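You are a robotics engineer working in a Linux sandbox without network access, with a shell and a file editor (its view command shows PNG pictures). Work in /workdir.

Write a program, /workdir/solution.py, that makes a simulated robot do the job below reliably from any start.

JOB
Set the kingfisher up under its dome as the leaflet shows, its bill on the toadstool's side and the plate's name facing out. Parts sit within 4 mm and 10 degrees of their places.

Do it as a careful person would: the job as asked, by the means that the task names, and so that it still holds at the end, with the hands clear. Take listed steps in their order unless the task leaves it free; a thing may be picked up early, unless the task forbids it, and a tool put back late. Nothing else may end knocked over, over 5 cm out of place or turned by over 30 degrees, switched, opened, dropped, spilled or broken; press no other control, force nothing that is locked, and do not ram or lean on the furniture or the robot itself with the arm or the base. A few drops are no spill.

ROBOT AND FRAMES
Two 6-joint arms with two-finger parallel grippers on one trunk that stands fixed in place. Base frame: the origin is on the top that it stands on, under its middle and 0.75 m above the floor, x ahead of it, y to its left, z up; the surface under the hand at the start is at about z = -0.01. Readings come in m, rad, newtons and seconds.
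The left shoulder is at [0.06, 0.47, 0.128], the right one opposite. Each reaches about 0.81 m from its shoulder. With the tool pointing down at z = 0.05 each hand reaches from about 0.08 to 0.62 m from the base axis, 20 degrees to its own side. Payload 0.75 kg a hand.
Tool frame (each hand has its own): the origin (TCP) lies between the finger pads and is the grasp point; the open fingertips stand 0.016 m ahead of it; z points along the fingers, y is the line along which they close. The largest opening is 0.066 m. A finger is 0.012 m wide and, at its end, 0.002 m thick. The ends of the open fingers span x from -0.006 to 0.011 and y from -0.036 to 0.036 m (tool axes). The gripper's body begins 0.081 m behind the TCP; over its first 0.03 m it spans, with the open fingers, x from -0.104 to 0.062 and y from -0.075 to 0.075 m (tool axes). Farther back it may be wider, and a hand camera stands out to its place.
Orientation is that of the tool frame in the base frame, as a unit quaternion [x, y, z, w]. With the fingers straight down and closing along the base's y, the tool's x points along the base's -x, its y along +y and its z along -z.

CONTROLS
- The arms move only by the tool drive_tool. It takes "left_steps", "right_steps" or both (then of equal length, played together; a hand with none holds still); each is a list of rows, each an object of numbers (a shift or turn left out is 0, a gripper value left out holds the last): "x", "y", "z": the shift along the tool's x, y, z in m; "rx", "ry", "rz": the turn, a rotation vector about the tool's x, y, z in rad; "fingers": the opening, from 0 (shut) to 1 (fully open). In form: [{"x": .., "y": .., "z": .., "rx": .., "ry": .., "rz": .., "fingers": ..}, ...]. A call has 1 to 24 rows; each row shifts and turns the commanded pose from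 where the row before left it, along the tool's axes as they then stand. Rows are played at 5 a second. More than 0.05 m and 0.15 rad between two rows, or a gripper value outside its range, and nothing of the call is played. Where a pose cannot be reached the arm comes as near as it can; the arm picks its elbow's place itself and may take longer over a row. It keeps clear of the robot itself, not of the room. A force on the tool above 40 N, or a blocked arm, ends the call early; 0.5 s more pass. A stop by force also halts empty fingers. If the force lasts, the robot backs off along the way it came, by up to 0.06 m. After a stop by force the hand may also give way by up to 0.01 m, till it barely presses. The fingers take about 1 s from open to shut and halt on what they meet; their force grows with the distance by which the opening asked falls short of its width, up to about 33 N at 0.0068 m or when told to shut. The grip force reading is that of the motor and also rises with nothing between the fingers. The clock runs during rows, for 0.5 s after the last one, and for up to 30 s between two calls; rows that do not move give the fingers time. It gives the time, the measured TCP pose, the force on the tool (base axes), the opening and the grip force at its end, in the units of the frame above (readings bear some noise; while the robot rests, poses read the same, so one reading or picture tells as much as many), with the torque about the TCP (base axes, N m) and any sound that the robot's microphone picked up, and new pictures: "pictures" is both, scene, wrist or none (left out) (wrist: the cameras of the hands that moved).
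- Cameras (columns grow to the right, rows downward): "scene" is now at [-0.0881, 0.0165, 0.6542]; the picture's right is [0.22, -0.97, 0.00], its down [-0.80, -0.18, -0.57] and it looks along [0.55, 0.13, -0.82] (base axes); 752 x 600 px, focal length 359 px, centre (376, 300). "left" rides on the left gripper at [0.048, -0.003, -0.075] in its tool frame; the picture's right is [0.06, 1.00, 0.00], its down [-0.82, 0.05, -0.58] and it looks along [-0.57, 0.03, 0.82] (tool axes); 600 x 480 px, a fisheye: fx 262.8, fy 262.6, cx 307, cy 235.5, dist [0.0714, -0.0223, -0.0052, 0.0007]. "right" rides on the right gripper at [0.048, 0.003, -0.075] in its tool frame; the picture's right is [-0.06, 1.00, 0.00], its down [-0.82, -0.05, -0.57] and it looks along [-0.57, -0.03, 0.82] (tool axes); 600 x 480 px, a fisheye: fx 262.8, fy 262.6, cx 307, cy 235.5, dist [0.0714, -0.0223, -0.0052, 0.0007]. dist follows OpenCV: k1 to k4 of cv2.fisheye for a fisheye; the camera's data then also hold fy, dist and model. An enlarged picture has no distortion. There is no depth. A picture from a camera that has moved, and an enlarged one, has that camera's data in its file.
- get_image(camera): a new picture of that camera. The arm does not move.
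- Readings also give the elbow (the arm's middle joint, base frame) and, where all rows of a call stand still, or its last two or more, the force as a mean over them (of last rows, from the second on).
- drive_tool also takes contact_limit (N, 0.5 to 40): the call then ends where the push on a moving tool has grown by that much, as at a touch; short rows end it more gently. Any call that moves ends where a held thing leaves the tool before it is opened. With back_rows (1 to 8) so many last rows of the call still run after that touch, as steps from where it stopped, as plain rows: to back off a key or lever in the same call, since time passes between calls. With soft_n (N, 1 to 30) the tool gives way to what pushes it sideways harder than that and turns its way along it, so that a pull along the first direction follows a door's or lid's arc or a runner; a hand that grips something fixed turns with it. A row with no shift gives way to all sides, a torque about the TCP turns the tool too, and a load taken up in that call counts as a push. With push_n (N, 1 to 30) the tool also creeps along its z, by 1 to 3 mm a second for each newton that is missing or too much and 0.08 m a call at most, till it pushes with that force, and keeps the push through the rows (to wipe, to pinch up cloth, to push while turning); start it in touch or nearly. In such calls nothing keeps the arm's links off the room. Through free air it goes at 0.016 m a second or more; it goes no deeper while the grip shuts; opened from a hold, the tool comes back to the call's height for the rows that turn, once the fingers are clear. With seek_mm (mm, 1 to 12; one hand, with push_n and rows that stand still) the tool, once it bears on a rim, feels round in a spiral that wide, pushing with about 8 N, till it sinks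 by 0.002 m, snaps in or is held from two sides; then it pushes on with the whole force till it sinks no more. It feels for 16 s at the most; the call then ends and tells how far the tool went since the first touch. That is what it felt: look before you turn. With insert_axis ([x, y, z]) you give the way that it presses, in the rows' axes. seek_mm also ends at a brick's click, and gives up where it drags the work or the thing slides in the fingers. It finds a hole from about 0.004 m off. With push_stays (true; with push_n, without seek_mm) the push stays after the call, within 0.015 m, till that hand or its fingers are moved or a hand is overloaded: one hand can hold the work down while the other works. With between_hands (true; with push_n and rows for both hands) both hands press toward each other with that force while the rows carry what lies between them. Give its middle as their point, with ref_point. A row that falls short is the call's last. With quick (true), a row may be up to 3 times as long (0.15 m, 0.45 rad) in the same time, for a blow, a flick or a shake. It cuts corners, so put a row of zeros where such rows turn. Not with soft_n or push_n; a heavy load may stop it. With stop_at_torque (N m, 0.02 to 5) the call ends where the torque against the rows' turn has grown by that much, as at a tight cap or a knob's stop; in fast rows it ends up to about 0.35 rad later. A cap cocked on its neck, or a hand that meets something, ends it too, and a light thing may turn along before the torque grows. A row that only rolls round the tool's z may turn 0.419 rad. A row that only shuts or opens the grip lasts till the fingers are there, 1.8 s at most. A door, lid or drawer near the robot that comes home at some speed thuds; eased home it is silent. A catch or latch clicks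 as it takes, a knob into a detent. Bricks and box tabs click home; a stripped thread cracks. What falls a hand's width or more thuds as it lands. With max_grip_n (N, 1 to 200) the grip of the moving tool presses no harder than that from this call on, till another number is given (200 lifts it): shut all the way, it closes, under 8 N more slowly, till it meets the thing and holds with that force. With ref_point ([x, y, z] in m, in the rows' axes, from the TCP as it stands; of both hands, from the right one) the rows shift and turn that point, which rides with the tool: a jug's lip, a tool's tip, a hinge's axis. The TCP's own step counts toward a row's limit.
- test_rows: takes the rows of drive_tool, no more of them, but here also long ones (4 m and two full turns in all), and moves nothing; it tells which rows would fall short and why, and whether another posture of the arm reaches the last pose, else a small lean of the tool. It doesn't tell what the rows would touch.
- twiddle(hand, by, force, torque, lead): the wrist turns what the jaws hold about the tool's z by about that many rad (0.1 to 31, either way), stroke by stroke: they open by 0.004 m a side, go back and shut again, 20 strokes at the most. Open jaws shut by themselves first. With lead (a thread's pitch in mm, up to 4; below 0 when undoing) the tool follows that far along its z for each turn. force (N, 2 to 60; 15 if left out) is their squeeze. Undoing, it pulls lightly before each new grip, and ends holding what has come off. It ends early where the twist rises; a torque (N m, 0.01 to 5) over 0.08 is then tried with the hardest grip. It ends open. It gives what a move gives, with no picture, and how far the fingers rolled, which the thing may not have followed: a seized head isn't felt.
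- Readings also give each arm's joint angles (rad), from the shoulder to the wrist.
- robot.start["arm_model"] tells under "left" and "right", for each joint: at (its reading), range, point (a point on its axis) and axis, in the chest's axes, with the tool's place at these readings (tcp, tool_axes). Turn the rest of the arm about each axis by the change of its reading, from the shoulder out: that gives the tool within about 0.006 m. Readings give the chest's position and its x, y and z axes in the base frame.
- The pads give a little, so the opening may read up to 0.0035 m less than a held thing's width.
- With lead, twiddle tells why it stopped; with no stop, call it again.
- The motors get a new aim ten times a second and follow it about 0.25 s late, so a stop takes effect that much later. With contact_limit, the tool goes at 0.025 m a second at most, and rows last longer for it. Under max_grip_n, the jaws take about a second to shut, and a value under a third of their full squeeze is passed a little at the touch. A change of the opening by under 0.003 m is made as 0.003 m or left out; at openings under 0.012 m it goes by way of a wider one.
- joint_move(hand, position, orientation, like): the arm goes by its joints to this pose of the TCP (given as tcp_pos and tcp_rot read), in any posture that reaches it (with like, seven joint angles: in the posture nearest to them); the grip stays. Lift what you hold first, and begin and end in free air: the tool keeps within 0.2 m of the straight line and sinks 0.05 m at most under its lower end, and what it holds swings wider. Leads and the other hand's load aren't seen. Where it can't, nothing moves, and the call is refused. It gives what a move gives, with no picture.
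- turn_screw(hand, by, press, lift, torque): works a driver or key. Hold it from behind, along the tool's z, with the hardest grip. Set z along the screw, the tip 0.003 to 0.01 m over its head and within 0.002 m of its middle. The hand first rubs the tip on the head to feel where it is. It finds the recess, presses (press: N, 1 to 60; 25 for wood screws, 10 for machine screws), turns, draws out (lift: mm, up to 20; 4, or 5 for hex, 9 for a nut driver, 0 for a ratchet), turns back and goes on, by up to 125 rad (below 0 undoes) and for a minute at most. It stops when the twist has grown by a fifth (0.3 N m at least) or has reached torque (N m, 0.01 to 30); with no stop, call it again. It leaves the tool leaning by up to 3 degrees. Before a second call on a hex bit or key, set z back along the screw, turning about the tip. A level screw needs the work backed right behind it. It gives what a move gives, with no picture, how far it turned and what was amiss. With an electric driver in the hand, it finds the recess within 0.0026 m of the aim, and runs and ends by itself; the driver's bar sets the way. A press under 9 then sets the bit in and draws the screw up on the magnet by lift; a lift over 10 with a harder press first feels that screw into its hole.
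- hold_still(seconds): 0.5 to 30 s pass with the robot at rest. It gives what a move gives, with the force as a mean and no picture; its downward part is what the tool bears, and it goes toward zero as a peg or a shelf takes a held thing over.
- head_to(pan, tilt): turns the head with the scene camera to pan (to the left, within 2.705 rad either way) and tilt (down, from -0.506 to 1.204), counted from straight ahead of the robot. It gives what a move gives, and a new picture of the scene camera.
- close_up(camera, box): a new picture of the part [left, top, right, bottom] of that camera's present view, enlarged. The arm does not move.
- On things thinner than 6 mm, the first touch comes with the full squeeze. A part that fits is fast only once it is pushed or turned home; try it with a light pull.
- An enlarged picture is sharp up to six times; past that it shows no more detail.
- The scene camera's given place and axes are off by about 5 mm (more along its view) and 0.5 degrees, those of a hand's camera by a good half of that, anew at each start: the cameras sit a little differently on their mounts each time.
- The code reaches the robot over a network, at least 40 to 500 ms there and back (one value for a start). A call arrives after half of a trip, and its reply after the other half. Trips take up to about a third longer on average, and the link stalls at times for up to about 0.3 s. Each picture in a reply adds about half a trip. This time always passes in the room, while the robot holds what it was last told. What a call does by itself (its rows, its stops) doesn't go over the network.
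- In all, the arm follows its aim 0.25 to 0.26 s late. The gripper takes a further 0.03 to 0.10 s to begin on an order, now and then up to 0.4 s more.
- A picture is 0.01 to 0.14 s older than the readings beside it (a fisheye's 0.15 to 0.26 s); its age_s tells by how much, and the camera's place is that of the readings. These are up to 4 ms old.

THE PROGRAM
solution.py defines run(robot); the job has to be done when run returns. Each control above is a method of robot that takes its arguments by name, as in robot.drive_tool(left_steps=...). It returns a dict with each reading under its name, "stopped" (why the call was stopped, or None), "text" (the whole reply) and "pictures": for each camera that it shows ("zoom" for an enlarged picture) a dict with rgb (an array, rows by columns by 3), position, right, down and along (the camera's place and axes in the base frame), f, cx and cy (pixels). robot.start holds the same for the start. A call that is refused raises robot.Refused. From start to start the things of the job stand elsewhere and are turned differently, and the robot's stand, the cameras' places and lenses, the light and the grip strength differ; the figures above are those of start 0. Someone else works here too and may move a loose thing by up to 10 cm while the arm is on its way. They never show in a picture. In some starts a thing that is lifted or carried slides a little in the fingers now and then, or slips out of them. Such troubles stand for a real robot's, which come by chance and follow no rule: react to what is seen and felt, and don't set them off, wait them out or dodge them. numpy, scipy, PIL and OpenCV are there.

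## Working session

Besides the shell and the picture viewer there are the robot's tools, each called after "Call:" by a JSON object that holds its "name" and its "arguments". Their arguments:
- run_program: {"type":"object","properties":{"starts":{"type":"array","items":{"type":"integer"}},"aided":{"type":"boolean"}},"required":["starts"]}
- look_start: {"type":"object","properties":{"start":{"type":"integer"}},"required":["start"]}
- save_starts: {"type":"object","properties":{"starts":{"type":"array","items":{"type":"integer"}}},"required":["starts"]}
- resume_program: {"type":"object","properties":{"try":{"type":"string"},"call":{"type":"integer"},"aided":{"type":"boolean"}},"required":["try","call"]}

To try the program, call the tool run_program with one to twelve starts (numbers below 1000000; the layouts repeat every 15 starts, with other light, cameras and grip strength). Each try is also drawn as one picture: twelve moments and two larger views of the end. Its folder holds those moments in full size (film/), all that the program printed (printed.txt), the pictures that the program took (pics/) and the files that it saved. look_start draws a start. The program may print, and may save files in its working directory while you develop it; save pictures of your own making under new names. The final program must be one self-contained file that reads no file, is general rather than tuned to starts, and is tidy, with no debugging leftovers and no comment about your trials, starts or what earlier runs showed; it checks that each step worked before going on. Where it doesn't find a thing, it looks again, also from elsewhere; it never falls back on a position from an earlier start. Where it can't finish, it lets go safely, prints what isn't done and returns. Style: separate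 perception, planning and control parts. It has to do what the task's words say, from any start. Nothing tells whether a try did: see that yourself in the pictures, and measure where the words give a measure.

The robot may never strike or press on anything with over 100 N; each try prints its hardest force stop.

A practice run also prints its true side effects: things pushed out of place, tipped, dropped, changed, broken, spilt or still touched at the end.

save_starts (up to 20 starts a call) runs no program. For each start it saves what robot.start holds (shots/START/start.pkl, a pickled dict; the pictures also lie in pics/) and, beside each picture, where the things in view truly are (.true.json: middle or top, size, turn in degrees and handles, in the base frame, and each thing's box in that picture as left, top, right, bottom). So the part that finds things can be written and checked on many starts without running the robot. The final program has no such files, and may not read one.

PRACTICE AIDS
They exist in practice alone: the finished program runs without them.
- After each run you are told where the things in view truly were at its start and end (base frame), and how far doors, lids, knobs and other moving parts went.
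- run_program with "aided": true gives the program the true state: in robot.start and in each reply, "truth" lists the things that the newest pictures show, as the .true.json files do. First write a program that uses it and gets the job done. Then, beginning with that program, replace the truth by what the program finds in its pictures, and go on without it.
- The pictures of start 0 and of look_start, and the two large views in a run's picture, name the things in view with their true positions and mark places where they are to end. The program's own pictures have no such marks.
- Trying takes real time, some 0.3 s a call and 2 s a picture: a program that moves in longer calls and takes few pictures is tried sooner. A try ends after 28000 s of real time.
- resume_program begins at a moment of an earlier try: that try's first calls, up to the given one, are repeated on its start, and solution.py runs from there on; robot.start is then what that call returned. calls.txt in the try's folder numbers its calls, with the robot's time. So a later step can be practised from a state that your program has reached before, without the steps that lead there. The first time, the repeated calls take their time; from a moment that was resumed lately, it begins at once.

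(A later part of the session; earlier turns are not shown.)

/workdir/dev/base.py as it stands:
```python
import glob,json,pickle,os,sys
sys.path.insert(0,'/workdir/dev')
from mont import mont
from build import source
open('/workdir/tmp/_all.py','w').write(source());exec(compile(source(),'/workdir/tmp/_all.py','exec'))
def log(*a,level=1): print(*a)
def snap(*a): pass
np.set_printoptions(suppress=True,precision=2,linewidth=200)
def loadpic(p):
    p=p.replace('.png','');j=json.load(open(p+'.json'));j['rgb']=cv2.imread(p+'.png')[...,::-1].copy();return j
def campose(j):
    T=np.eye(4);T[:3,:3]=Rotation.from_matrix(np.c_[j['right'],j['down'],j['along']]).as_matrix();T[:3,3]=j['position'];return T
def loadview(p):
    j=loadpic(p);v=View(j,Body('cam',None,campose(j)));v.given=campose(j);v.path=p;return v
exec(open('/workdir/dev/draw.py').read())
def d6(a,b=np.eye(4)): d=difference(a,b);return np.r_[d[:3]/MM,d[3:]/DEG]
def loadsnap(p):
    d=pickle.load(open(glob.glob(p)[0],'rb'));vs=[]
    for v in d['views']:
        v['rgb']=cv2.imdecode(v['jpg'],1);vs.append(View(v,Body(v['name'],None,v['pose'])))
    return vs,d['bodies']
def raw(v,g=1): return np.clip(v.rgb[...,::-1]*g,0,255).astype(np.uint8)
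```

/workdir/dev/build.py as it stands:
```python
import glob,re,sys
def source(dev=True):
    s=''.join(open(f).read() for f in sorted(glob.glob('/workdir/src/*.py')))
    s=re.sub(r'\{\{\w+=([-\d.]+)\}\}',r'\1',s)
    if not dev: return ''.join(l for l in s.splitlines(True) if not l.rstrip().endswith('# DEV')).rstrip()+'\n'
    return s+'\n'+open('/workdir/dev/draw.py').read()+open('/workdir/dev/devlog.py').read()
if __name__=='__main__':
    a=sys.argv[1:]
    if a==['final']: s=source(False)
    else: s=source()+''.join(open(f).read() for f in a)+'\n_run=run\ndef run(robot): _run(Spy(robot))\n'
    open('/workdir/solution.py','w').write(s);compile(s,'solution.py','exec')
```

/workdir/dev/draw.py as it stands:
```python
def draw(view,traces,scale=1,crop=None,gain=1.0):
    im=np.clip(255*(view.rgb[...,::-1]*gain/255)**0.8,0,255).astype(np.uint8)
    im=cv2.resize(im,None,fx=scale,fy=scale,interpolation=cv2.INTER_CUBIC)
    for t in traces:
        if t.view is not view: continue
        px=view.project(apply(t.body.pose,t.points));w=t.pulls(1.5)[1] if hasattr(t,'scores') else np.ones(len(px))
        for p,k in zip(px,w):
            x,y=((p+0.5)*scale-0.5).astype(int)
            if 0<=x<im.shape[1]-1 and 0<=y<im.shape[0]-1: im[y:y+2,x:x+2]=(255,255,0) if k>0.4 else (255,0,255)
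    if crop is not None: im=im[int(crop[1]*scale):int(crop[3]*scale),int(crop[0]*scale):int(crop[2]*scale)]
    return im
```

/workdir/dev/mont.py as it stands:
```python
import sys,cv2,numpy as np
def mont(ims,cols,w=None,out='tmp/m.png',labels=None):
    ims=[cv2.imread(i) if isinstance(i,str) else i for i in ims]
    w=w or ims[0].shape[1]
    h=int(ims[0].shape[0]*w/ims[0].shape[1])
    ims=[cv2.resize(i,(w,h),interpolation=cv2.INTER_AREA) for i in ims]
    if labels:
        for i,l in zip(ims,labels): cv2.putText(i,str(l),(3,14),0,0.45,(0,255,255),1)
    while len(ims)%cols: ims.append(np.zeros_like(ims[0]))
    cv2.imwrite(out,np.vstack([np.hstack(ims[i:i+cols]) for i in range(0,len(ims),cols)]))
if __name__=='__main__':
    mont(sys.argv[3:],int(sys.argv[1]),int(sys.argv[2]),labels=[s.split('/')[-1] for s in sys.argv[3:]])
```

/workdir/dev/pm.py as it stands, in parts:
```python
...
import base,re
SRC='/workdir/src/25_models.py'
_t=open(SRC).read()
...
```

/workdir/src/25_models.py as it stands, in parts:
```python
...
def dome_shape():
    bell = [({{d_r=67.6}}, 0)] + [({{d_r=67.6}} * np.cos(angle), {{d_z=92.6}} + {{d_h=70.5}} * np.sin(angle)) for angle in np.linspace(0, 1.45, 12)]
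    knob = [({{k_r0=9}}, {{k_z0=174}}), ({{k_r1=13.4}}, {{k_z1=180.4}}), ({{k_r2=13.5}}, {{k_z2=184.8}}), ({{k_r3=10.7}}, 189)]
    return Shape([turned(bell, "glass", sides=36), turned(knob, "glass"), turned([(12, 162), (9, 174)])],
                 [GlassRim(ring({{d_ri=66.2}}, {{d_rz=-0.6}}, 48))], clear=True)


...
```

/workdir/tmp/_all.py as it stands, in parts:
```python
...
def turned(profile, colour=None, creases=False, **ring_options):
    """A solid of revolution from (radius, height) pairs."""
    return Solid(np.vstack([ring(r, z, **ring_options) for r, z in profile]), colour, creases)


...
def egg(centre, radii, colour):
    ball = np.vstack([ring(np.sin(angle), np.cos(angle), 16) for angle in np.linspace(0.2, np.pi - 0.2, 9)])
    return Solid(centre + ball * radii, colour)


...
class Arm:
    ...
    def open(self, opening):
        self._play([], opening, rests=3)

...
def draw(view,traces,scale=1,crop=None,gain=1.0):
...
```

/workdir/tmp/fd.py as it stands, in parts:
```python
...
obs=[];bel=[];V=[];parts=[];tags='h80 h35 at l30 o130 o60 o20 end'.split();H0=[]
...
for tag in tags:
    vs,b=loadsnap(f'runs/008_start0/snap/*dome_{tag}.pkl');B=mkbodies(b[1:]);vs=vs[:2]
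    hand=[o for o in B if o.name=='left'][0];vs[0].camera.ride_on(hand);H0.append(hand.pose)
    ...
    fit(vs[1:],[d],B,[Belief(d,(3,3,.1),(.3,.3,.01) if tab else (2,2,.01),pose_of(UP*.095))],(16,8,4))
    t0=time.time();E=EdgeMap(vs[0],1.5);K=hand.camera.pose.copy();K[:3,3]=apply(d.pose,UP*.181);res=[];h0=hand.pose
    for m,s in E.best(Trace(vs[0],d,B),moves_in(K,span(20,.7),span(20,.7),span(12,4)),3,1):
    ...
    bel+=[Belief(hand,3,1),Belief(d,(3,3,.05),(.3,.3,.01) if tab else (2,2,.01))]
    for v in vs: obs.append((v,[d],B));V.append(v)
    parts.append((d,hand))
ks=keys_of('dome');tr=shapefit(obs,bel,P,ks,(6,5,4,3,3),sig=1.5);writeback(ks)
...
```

```bash
cd /workdir && sed -i 's/K=hand.camera.pose.copy()/K=vs[0].camera.pose.copy()/' tmp/fd.py && time python3 tmp/fd.py
```

```text
h80 [0.58 0.66 0.58 0.62 0.54 0.68 0.54 0.48 0.44 0.65 0.44 0.6 ] 0.8
h35 [0.57 0.74 0.57 0.53 0.57 0.71 0.57 0.65 0.54 0.66 0.54 0.65] 0.6
at [0.66 0.75 0.66 0.57 0.51 0.65 0.51 0.63 0.49 0.7  0.49 0.57] 0.7
l30 [0.62 0.75 0.62 0.64 0.52 0.6  0.52 0.51 0.49 0.61 0.49 0.52] 0.6
o130 [0.66 0.74 0.66 0.64 0.59 0.58 0.59 0.56 0.54 0.54 0.54 0.51] 0.6
o60 [0.65 0.78 0.65 0.67 0.58 0.61 0.58 0.6  0.51 0.56 0.51 0.54] 0.6
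o20 [0.68 0.78 0.68 0.68 0.54 0.53 0.54 0.51 0.49 0.53 0.49 0.49] 0.6
end [0.56 0.8  0.56 0.72 0.5  0.73 0.5  0.63 0.44 0.69 0.44 0.6 ] 0.7
d_r=66.95, d_z=97.45, d_h=66.51?, k_r0=9.00?, k_z0=174.00?, k_r1=13.98, k_z1=178.11, k_r2=13.65, k_z2=186.47, k_r3=12.36, d_ri=65.86, d_rz=1.10
[0.82 0.87] [ 251.49 -117.75  -16.78    0.23   -0.41   -0.  ] [-10.28   6.74 127.13] [ 3.46 16.79 -5.42  1.51  1.13  0.23]
[0.88 0.86] [ 251.47 -117.76  -16.88    0.25   -0.35   -0.  ] [11.47  8.85 50.36] [ 6.46 16.3  -4.71  1.94  1.21 -0.01]
[0.88 0.85] [ 251.47 -117.73  -16.82    0.31   -0.19   -0.  ] [ 4.43  9.23 17.13] [ 7.85 16.62 -4.71  1.87  1.3  -0.38]
[0.88 0.87] [ 252.07 -115.47    5.19    0.44    0.87   -0.  ] [ 6.36 -0.01 16.52] [ 6.33 15.92 -5.45  1.9   1.11 -0.62]
[0.86 0.81] [334.3  107.46 136.    -1.21   2.41   0.01] [ 6.57 -0.02 16.41] [ 2.86 16.32 -3.8   0.85  3.45 -0.54]
[0.82 0.88] [340.09 105.35  63.97  -0.81   0.24   0.  ] [ 6.3   0.07 16.64] [-1.37 16.34 -3.61  1.22  1.37  0.11]
[0.87 0.84] [339.51 110.56  19.01  -0.14   0.53   0.  ] [ 5.87  0.07 19.19] [-1.75 18.26 -1.32  0.75  1.64  0.28]
[0.84 0.89] [340.49 109.    12.23  -3.22   0.93   0.01] [ 9.9  -8.25 69.96] [-1.18 17.36 -4.37  1.4   1.62 -0.67]
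real	0m8.572s
user	0m8.028s
sys	0m0.962s
```

View /workdir/tmp/m.png

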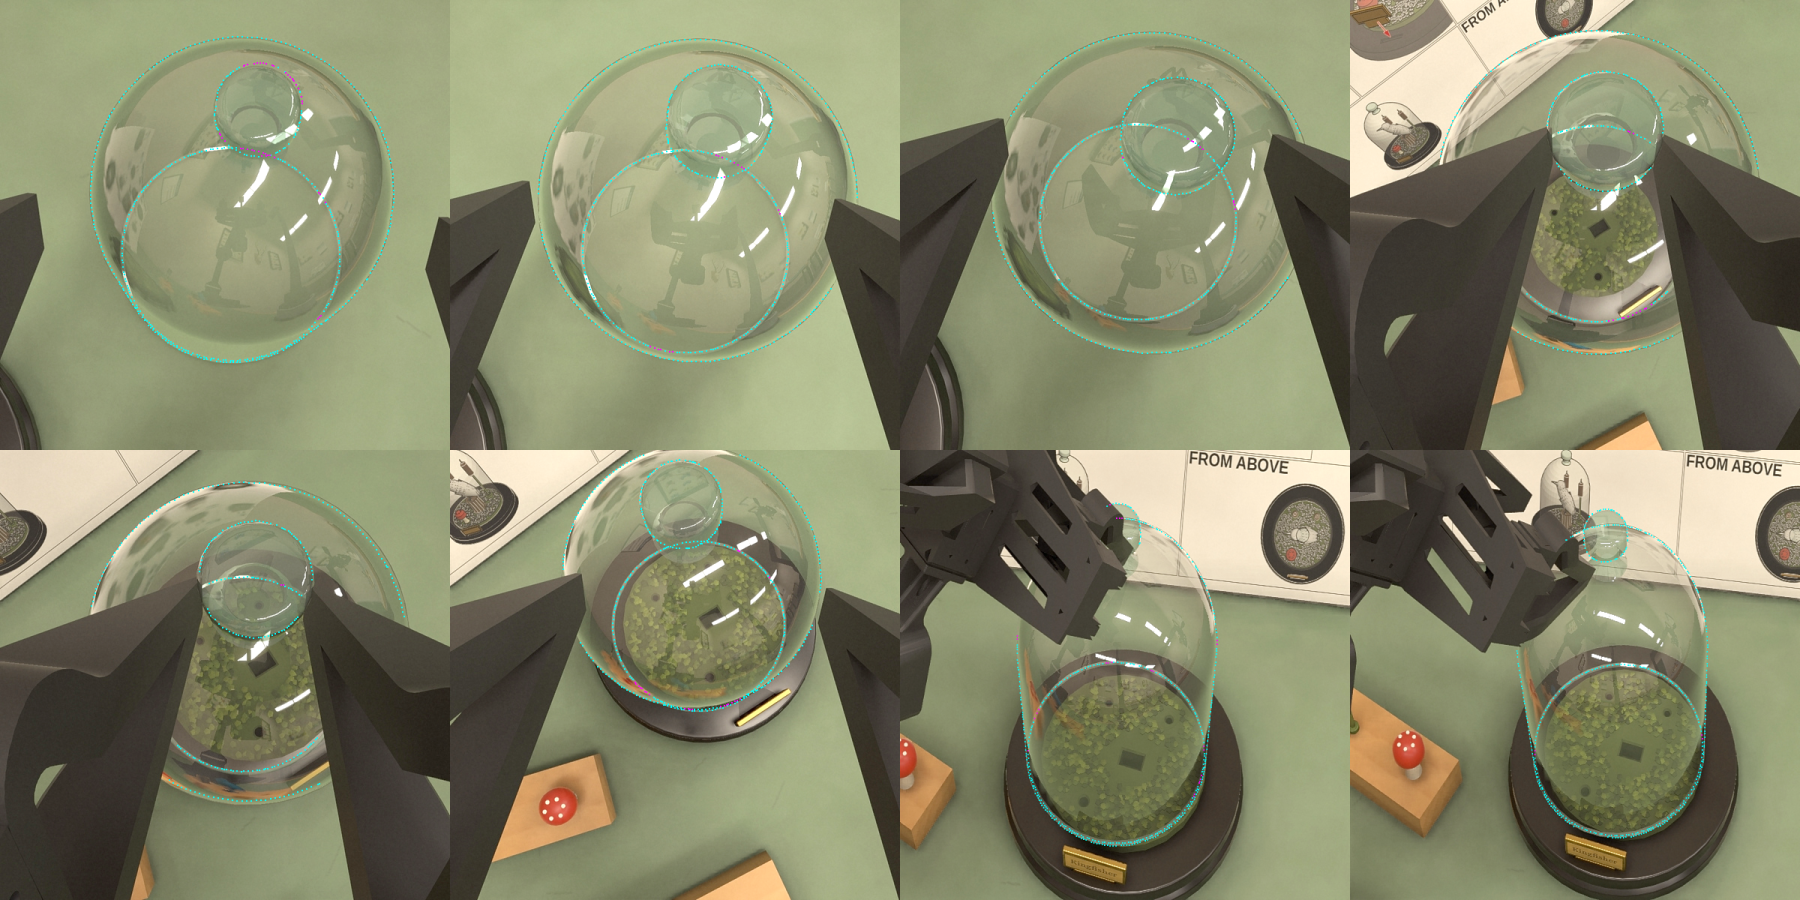

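```bash
cd /workdir && python3 - <<'E'
import re
s=open('src/25_models.py').read()
a=s.index('    knob = [(');b=s.index('\n',a)
s=s[:a]+'    knob = egg((0, 0, {{k_z=179}}), ({{k_r=14}}, {{k_r=14}}, {{k_h=12}}), "glass")'+s[b:]
s=s.replace('turned(knob, "glass")','knob')
open('src/25_models.py','w').write(s)
t=open('tmp/fd.py').read()
t=re.sub(r'P.update\(.*\)\n','',t).replace(';vs=vs[:2]','').replace('for v in vs: obs.append((v,[d],B));V.append(v)','for v in vs: obs.append((v,[d],B))\n    V+=vs[:2];X+=vs[2:]').replace('obs=[];','obs=[];X=[];')
t=t[:t.index('mont(')]+"mont([cv2.resize(draw(v,tr,gain=1.2),(600,600)) for v in (V[0],V[4],X[0],X[1])],4,400)\n"
open('tmp/fd.py','w').write(t)
E
python3 tmp/fd.py | cut -c1-200; python3 tmp/fd.py | grep d_r;  python3 -c "
import json,glob
for t in json.load(open(glob.glob('/workdir/shots/0/pics/*scene.true.json')[0]))['things']: print(t)"
```

```text
h80 [0.62 0.74 0.62 0.57 0.43 0.68 0.43 0.42 0.43 0.73 0.43 0.56] 0.7
h35 [0.57 0.72 0.57 0.52 0.56 0.74 0.56 0.69 0.55 0.67 0.55 0.63] 0.6
at [0.62 0.77 0.62 0.54 0.53 0.66 0.53 0.52 0.47 0.75 0.47 0.54] 0.7
l30 [0.6  0.71 0.6  0.54 0.52 0.58 0.52 0.49 0.49 0.62 0.49 0.47] 0.6
o130 [0.64 0.61 0.64 0.57 0.61 0.61 0.61 0.57 0.52 0.56 0.52 0.52] 0.6
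o60 [0.64 0.63 0.64 0.57 0.58 0.7  0.58 0.6  0.53 0.7  0.53 0.61] 0.6
o20 [0.69 0.64 0.69 0.61 0.58 0.67 0.58 0.57 0.56 0.69 0.56 0.61] 0.6
end [0.59 0.79 0.59 0.58 0.44 0.78 0.44 0.61 0.38 0.77 0.38 0.62] 0.7
d_r=66.92, d_z=98.87, d_h=63.66, k_z=182.20, k_r=13.92, k_h=11.87, d_ri=65.83, d_rz=1.17
[0.85 0.86] [ 251.44 -117.74  -16.74    0.14   -0.76   -0.  ] [-10.14   6.43 127.19] [ 1.09 17.15 -5.84  1.42  0.67  0.28]
[0.85 0.85] [ 251.46 -117.73  -16.8     0.14   -0.82   -0.  ] [12.33  8.9  51.55] [ 4.32 18.32 -4.87  1.47  0.55 -0.55]
[0.89 0.85] [ 251.43 -117.71  -16.8     0.43   -0.33   -0.  ] [ 5.09  9.62 16.95] [ 7.35 16.77 -5.29  1.84  1.21  0.1 ]
[0.89 0.86] [ 252.14 -115.46    5.2     0.3     0.54   -0.  ] [ 6.78 -0.17 16.67] [ 4.75 16.58 -5.71  1.65  0.71  0.12]
[0.68 0.81] [334.33 107.42 135.92  -1.22   2.39   0.  ] [ 3.9   0.03 29.07] [-2.41 21.46  6.32 -0.97  1.84 -0.88]
[0.8  0.88] [339.97 105.37  64.07  -0.69   0.37  -0.  ] [ 6.35  0.68 18.67] [-1.69 17.57 -2.14  0.82  1.53 -0.41]
[0.86 0.83] [339.42 110.64  19.01  -0.08   0.73  -0.  ] [ 6.66 -0.13 16.71] [-0.48 17.12 -3.56  1.38  1.64  0.6 ]
[0.84 0.88] [340.46 108.95  12.22  -3.25   0.94  -0.  ] [10.16 -8.25 70.04] [-1.45 17.55 -4.62  1.32  1.54 -0.6 ]
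d_r=66.92, d_z=99.28, d_h=62.79, k_z=182.74, k_r=14.02, k_h=12.66, d_ri=65.83, d_rz=1.14
{'name': 'stump', 'centre': [0.17, 0.345, 0.023], 'size': [0.03, 0.03, 0.047], 'yaw': -101.0, 'tilt': 0, 'foot_top_z': [-0.001, 0.046], 'box': [230, 334, 252, 357]}
{'name': 'bulrush', 'centre': [0.326, 0.369, 0.057], 'size': [0.013, 0.013, 0.116], 'yaw': -109.0, 'tilt': 0, 'foot_top_z': [-0.001, 0.115], 'box': [247, 252, 264, 286]}
{'name': 'bulrush', 'centre': [0.306, 0.312, 0.057], 'size': [0.013, 0.013, 0.116], 'yaw': -109.0, 'tilt': 0, 'foot_top_z': [-0.001, 0.115], 'box': [269, 264, 285, 298]}
{'name': 'toadstool', 'centre': [0.287, 0.255, 0.024], 'size': [0.024, 0.024, 0.049], 'yaw': -109.0, 'tilt': 0, 'foot_top_z': [-0.001, 0.048], 'box': [297, 297, 309, 311]}
{'name': 'wired kingfisher', 'centre': [0.159, 0.287, 0.042], 'size': [0.079, 0.028, 0.085], 'yaw': -101.0, 'tilt': 4, 'foot_top_z': [-0.004, 0.087], 'box': [242, 337, 287, 368]}
{'name': 'kingfisher plate', 'centre': [0.142, 0.197, 0.019], 'size': [0.046, 0.004, 0.027], 'yaw': -101.0, 'tilt': 0, 'foot_top_z': [0.005, 0.032], 'box': [296, 367, 320, 382]}
{'name': 'knobbed dome', 'centre': [0.246, -0.123, 0.085], 'size': [0.136, 0.136, 0.189], 'yaw': -120.0, 'tilt': 0, 'foot_top_z': [-0.01, 0.179], 'box': [445, 307, 533, 399]}
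{'name': 'groundwork block', 'centre': [0.306, 0.312, 0.002], 'size': [0.17, 0.05, 0.024], 'yaw': -109.0, 'tilt': 0, 'foot_top_z': [-0.01, 0.014], 'box': [246, 273, 322, 328]}
{'name': 'bird block', 'centre': [0.156, 0.271, 0.002], 'size': [0.21, 0.06, 0.024], 'yaw': -101.0, 'tilt': 0, 'foot_top_z': [-0.01, 0.014], 'box': [221, 331, 331, 401]}
{'name': 'mossy plinth', 'centre': [0.335, 0.099, 0.005], 'size': [0.184, 0.184, 0.03], 'yaw': -94.0, 'tilt': 0, 'foot_top_z': [-0.01, 0.02], 'box': [339, 272, 422, 347]}
{'name': 'kingfisher leaflet', 'centre': [0.595, 0.097, 0.123], 'size': [0.42, 0.193, 0.265], 'yaw': -84.0, 'tilt': 0, 'foot_top_z': [-0.01, 0.255], 'box': [314, 112, 514, 263]}
```

View /workdir/tmp/m.png

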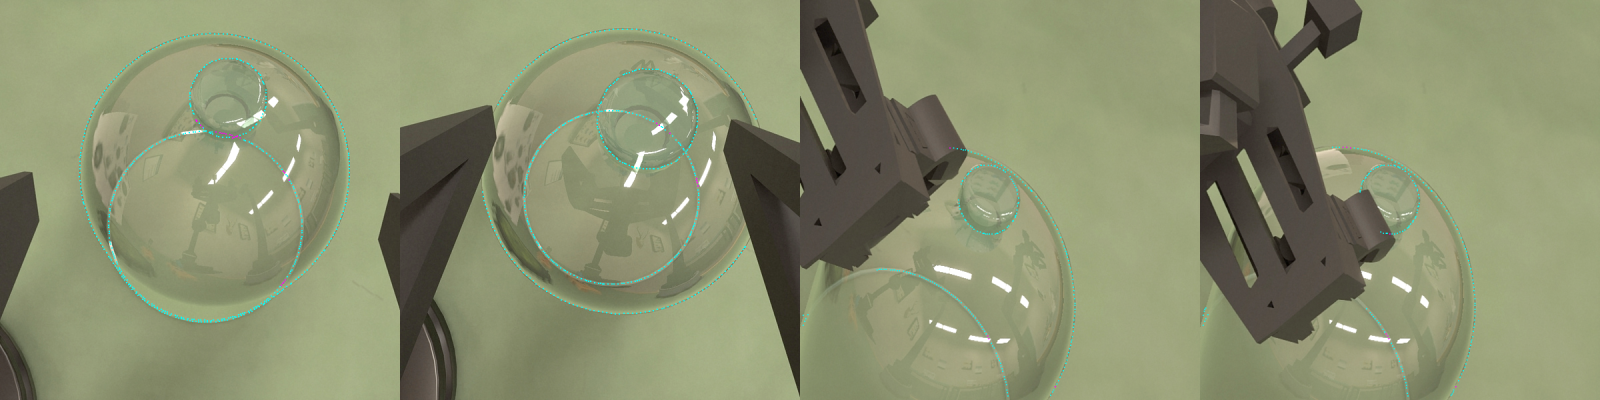

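```bash
cd /workdir && sed -i 's/{{k_z=[0-9.]*}}/{{k_z=182.8}}/; s/{{k_h=[0-9.]*}}/{{k_h=13.2}}/' src/25_models.py && cat > tmp/lay.py <<'E'
import sys;sys.path.insert(0,'dev')
from base import *
s=pickle.load(open('shots/0/start.pkl','rb'))
for k in ('left','right'): print(k,np.array(s['arm_model'][k]['axis']).tolist(),np.array(s['arm_model'][k]['at']),np.array(s['arm_model'][k]['range']).tolist())
for n in range(15):
    s=pickle.load(open(f'shots/{n}/start.pkl','rb'));T={t['name']:t for f in glob.glob(f'shots/{n}/pics/*.true.json') for t in json.load(open(f))['things']}
    print(n,*[f"{k[:6]}({T[k]['centre'][0]:.2f},{T[k]['centre'][1]:.2f},{T[k]['yaw']:.0f})" for k in ('mossy plinth','groundwork block','bird block','knobbed dome','kingfisher leaflet') if k in T],np.array(s['left_tcp_pos']),np.array(s['right_tcp_pos']),np.array(s['head pan, tilt']),len(T), np.array(s['right_joint angles'])[[0,4,6]])
E
python3 tmp/lay.py
```

```text
left [[0.0, 0.0, -1.0], [0.4481, 0.894, 0.0], [0.0, 0.0, 0.0], [0.4481, 0.894, 0.0], [-0.8646, 0.4334, -0.2541], [0.4483, 0.8939, -0.001], [0.0075, -0.0026, 1.0]] [ 0.46 -0.25  0.    1.57  0.    1.84  0.46] [[-3.05433, 3.05433], [-1.81514, 1.22173], [0.0, 0.0], [0.03491, 3.10669], [-3.05433, 3.05433], [-1.8326, 2.19911], [-3.05433, 3.05433]]
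right [[0.0, 0.0, 1.0], [-0.0012, 1.0, 0.0], [0.0, 0.0, 0.0], [-0.0012, 1.0, 0.0], [0.9958, 0.0012, -0.0917], [-0.0011, 1.0, 0.0012], [-0.0113, 0.0012, -0.9999]] [ 0.   -0.07  0.    1.73  0.    1.49 -0.  ] [[-3.05433, 3.05433], [-1.81514, 1.22173], [0.0, 0.0], [0.03491, 3.10669], [-3.05433, 3.05433], [-1.8326, 2.19911], [-3.05433, 3.05433]]
0 mossy (0.34,0.10,-94) ground(0.31,0.31,-109) bird b(0.16,0.27,-101) knobbe(0.25,-0.12,-120) kingfi(0.59,0.10,-84) [0.3  0.35 0.31] [ 0.4  -0.47  0.2 ] [0.23 0.97] 10 [ 0.  0. -0.]
1 mossy (0.33,0.12,-92) ground(0.36,0.33,-94) bird b(0.25,0.38,-90) knobbe(0.27,-0.09,-129) kingfi(0.62,0.22,-111) [0.37 0.44 0.29] [ 0.4  -0.47  0.2 ] [0.38 0.9 ] 10 [ 0. -0. -0.]
2 mossy (0.30,0.15,-90) ground(0.38,0.35,-91) bird b(0.19,0.39,-110) knobbe(0.26,-0.10,-64) kingfi(0.54,0.22,-89) [0.29 0.31 0.32] [ 0.4  -0.47  0.2 ] [0.28 1.04] 10 [ 0. -0. -0.]
3 mossy (0.34,0.14,-92) ground(0.37,0.34,-94) bird b(0.23,0.37,-94) knobbe(0.27,-0.05,-85) kingfi(0.57,0.13,-84) [0.36 0.43 0.25] [ 0.4  -0.47  0.2 ] [0.4 0.9] 10 [ 0.  0. -0.]
4 ground(0.34,0.29,-111) bird b(0.12,0.29,-115) knobbe(0.25,-0.14,-66) kingfi(0.56,0.19,-79) [0.29 0.43 0.32] [ 0.4  -0.47  0.2 ] [0.2  1.09] 9 [ 0. -0.  0.]
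5 ground(0.39,0.38,-86) bird b(0.27,0.39,-100) knobbe(0.18,-0.06,-85) kingfi(0.59,0.16,-85) [0.35 0.47 0.3 ] [ 0.4  -0.47  0.2 ] [0.32 1.14] 9 [ 0.  0. -0.]
6 mossy (0.32,0.11,-92) ground(0.40,0.32,-55) bird b(0.20,0.37,-87) knobbe(0.21,-0.06,-93) [0.35 0.46 0.24] [ 0.4  -0.47  0.2 ] [0.43 1.07] 9 [ 0. -0.  0.]
7 ground(0.27,0.30,-48) bird b(0.12,0.26,-82) knobbe(0.24,-0.14,-106) kingfi(0.63,0.15,-92) [0.39 0.44 0.28] [ 0.4  -0.47  0.2 ] [0.08 0.99] 9 [ 0. -0. -0.]
8 ground(0.40,0.19,-153) bird b(0.12,0.32,-134) knobbe(0.10,-0.13,-142) kingfi(0.48,-0.07,-130) [0.35 0.45 0.25] [ 0.29 -0.41  0.2 ] [0.18 1.17] 9 [ 0.25 -0.    0.25]
9 mossy (0.33,0.13,-92) ground(0.35,0.32,-130) bird b(0.21,0.37,-97) knobbe(0.26,-0.10,-126) kingfi(0.58,0.14,-93) [0.28 0.36 0.29] [ 0.4  -0.47  0.2 ] [0.11 1.03] 10 [0. 0. 0.]
10 mossy (0.32,0.12,-95) ground(0.34,0.34,-124) bird b(0.19,0.29,-90) knobbe(0.28,-0.09,-78) [0.27 0.4  0.28] [ 0.4  -0.47  0.2 ] [0.28 0.94] 9 [0. 0. 0.]
11 mossy (0.28,0.16,-84) ground(0.34,0.36,-87) bird b(0.21,0.39,-82) knobbe(0.28,-0.04,-81) kingfi(0.59,0.25,-79) [0.39 0.4  0.26] [ 0.4  -0.47  0.2 ] [0.45 1.03] 10 [ 0. -0. -0.]
12 mossy (0.30,0.08,-85) ground(0.32,0.29,-81) bird b(0.14,0.20,-90) knobbe(0.25,-0.14,-75) kingfi(0.54,0.18,-97) [0.39 0.41 0.28] [ 0.4  -0.47  0.2 ] [-0.02  1.  ] 10 [ 0.  0. -0.]
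13 ground(0.35,0.25,-53) bird b(0.12,0.22,-103) knobbe(0.24,-0.16,-79) [0.28 0.42 0.29] [ 0.4  -0.47  0.2 ] [-0.09  1.03] 8 [0. 0. 0.]
14 mossy (0.33,0.14,-91) ground(0.43,0.38,-127) bird b(0.24,0.38,-76) knobbe(0.28,-0.06,-86) kingfi(0.63,0.24,-88) [0.41 0.44 0.25] [ 0.4  -0.47  0.2 ] [0.2  0.88] 10 [ 0.  0. -0.]
```

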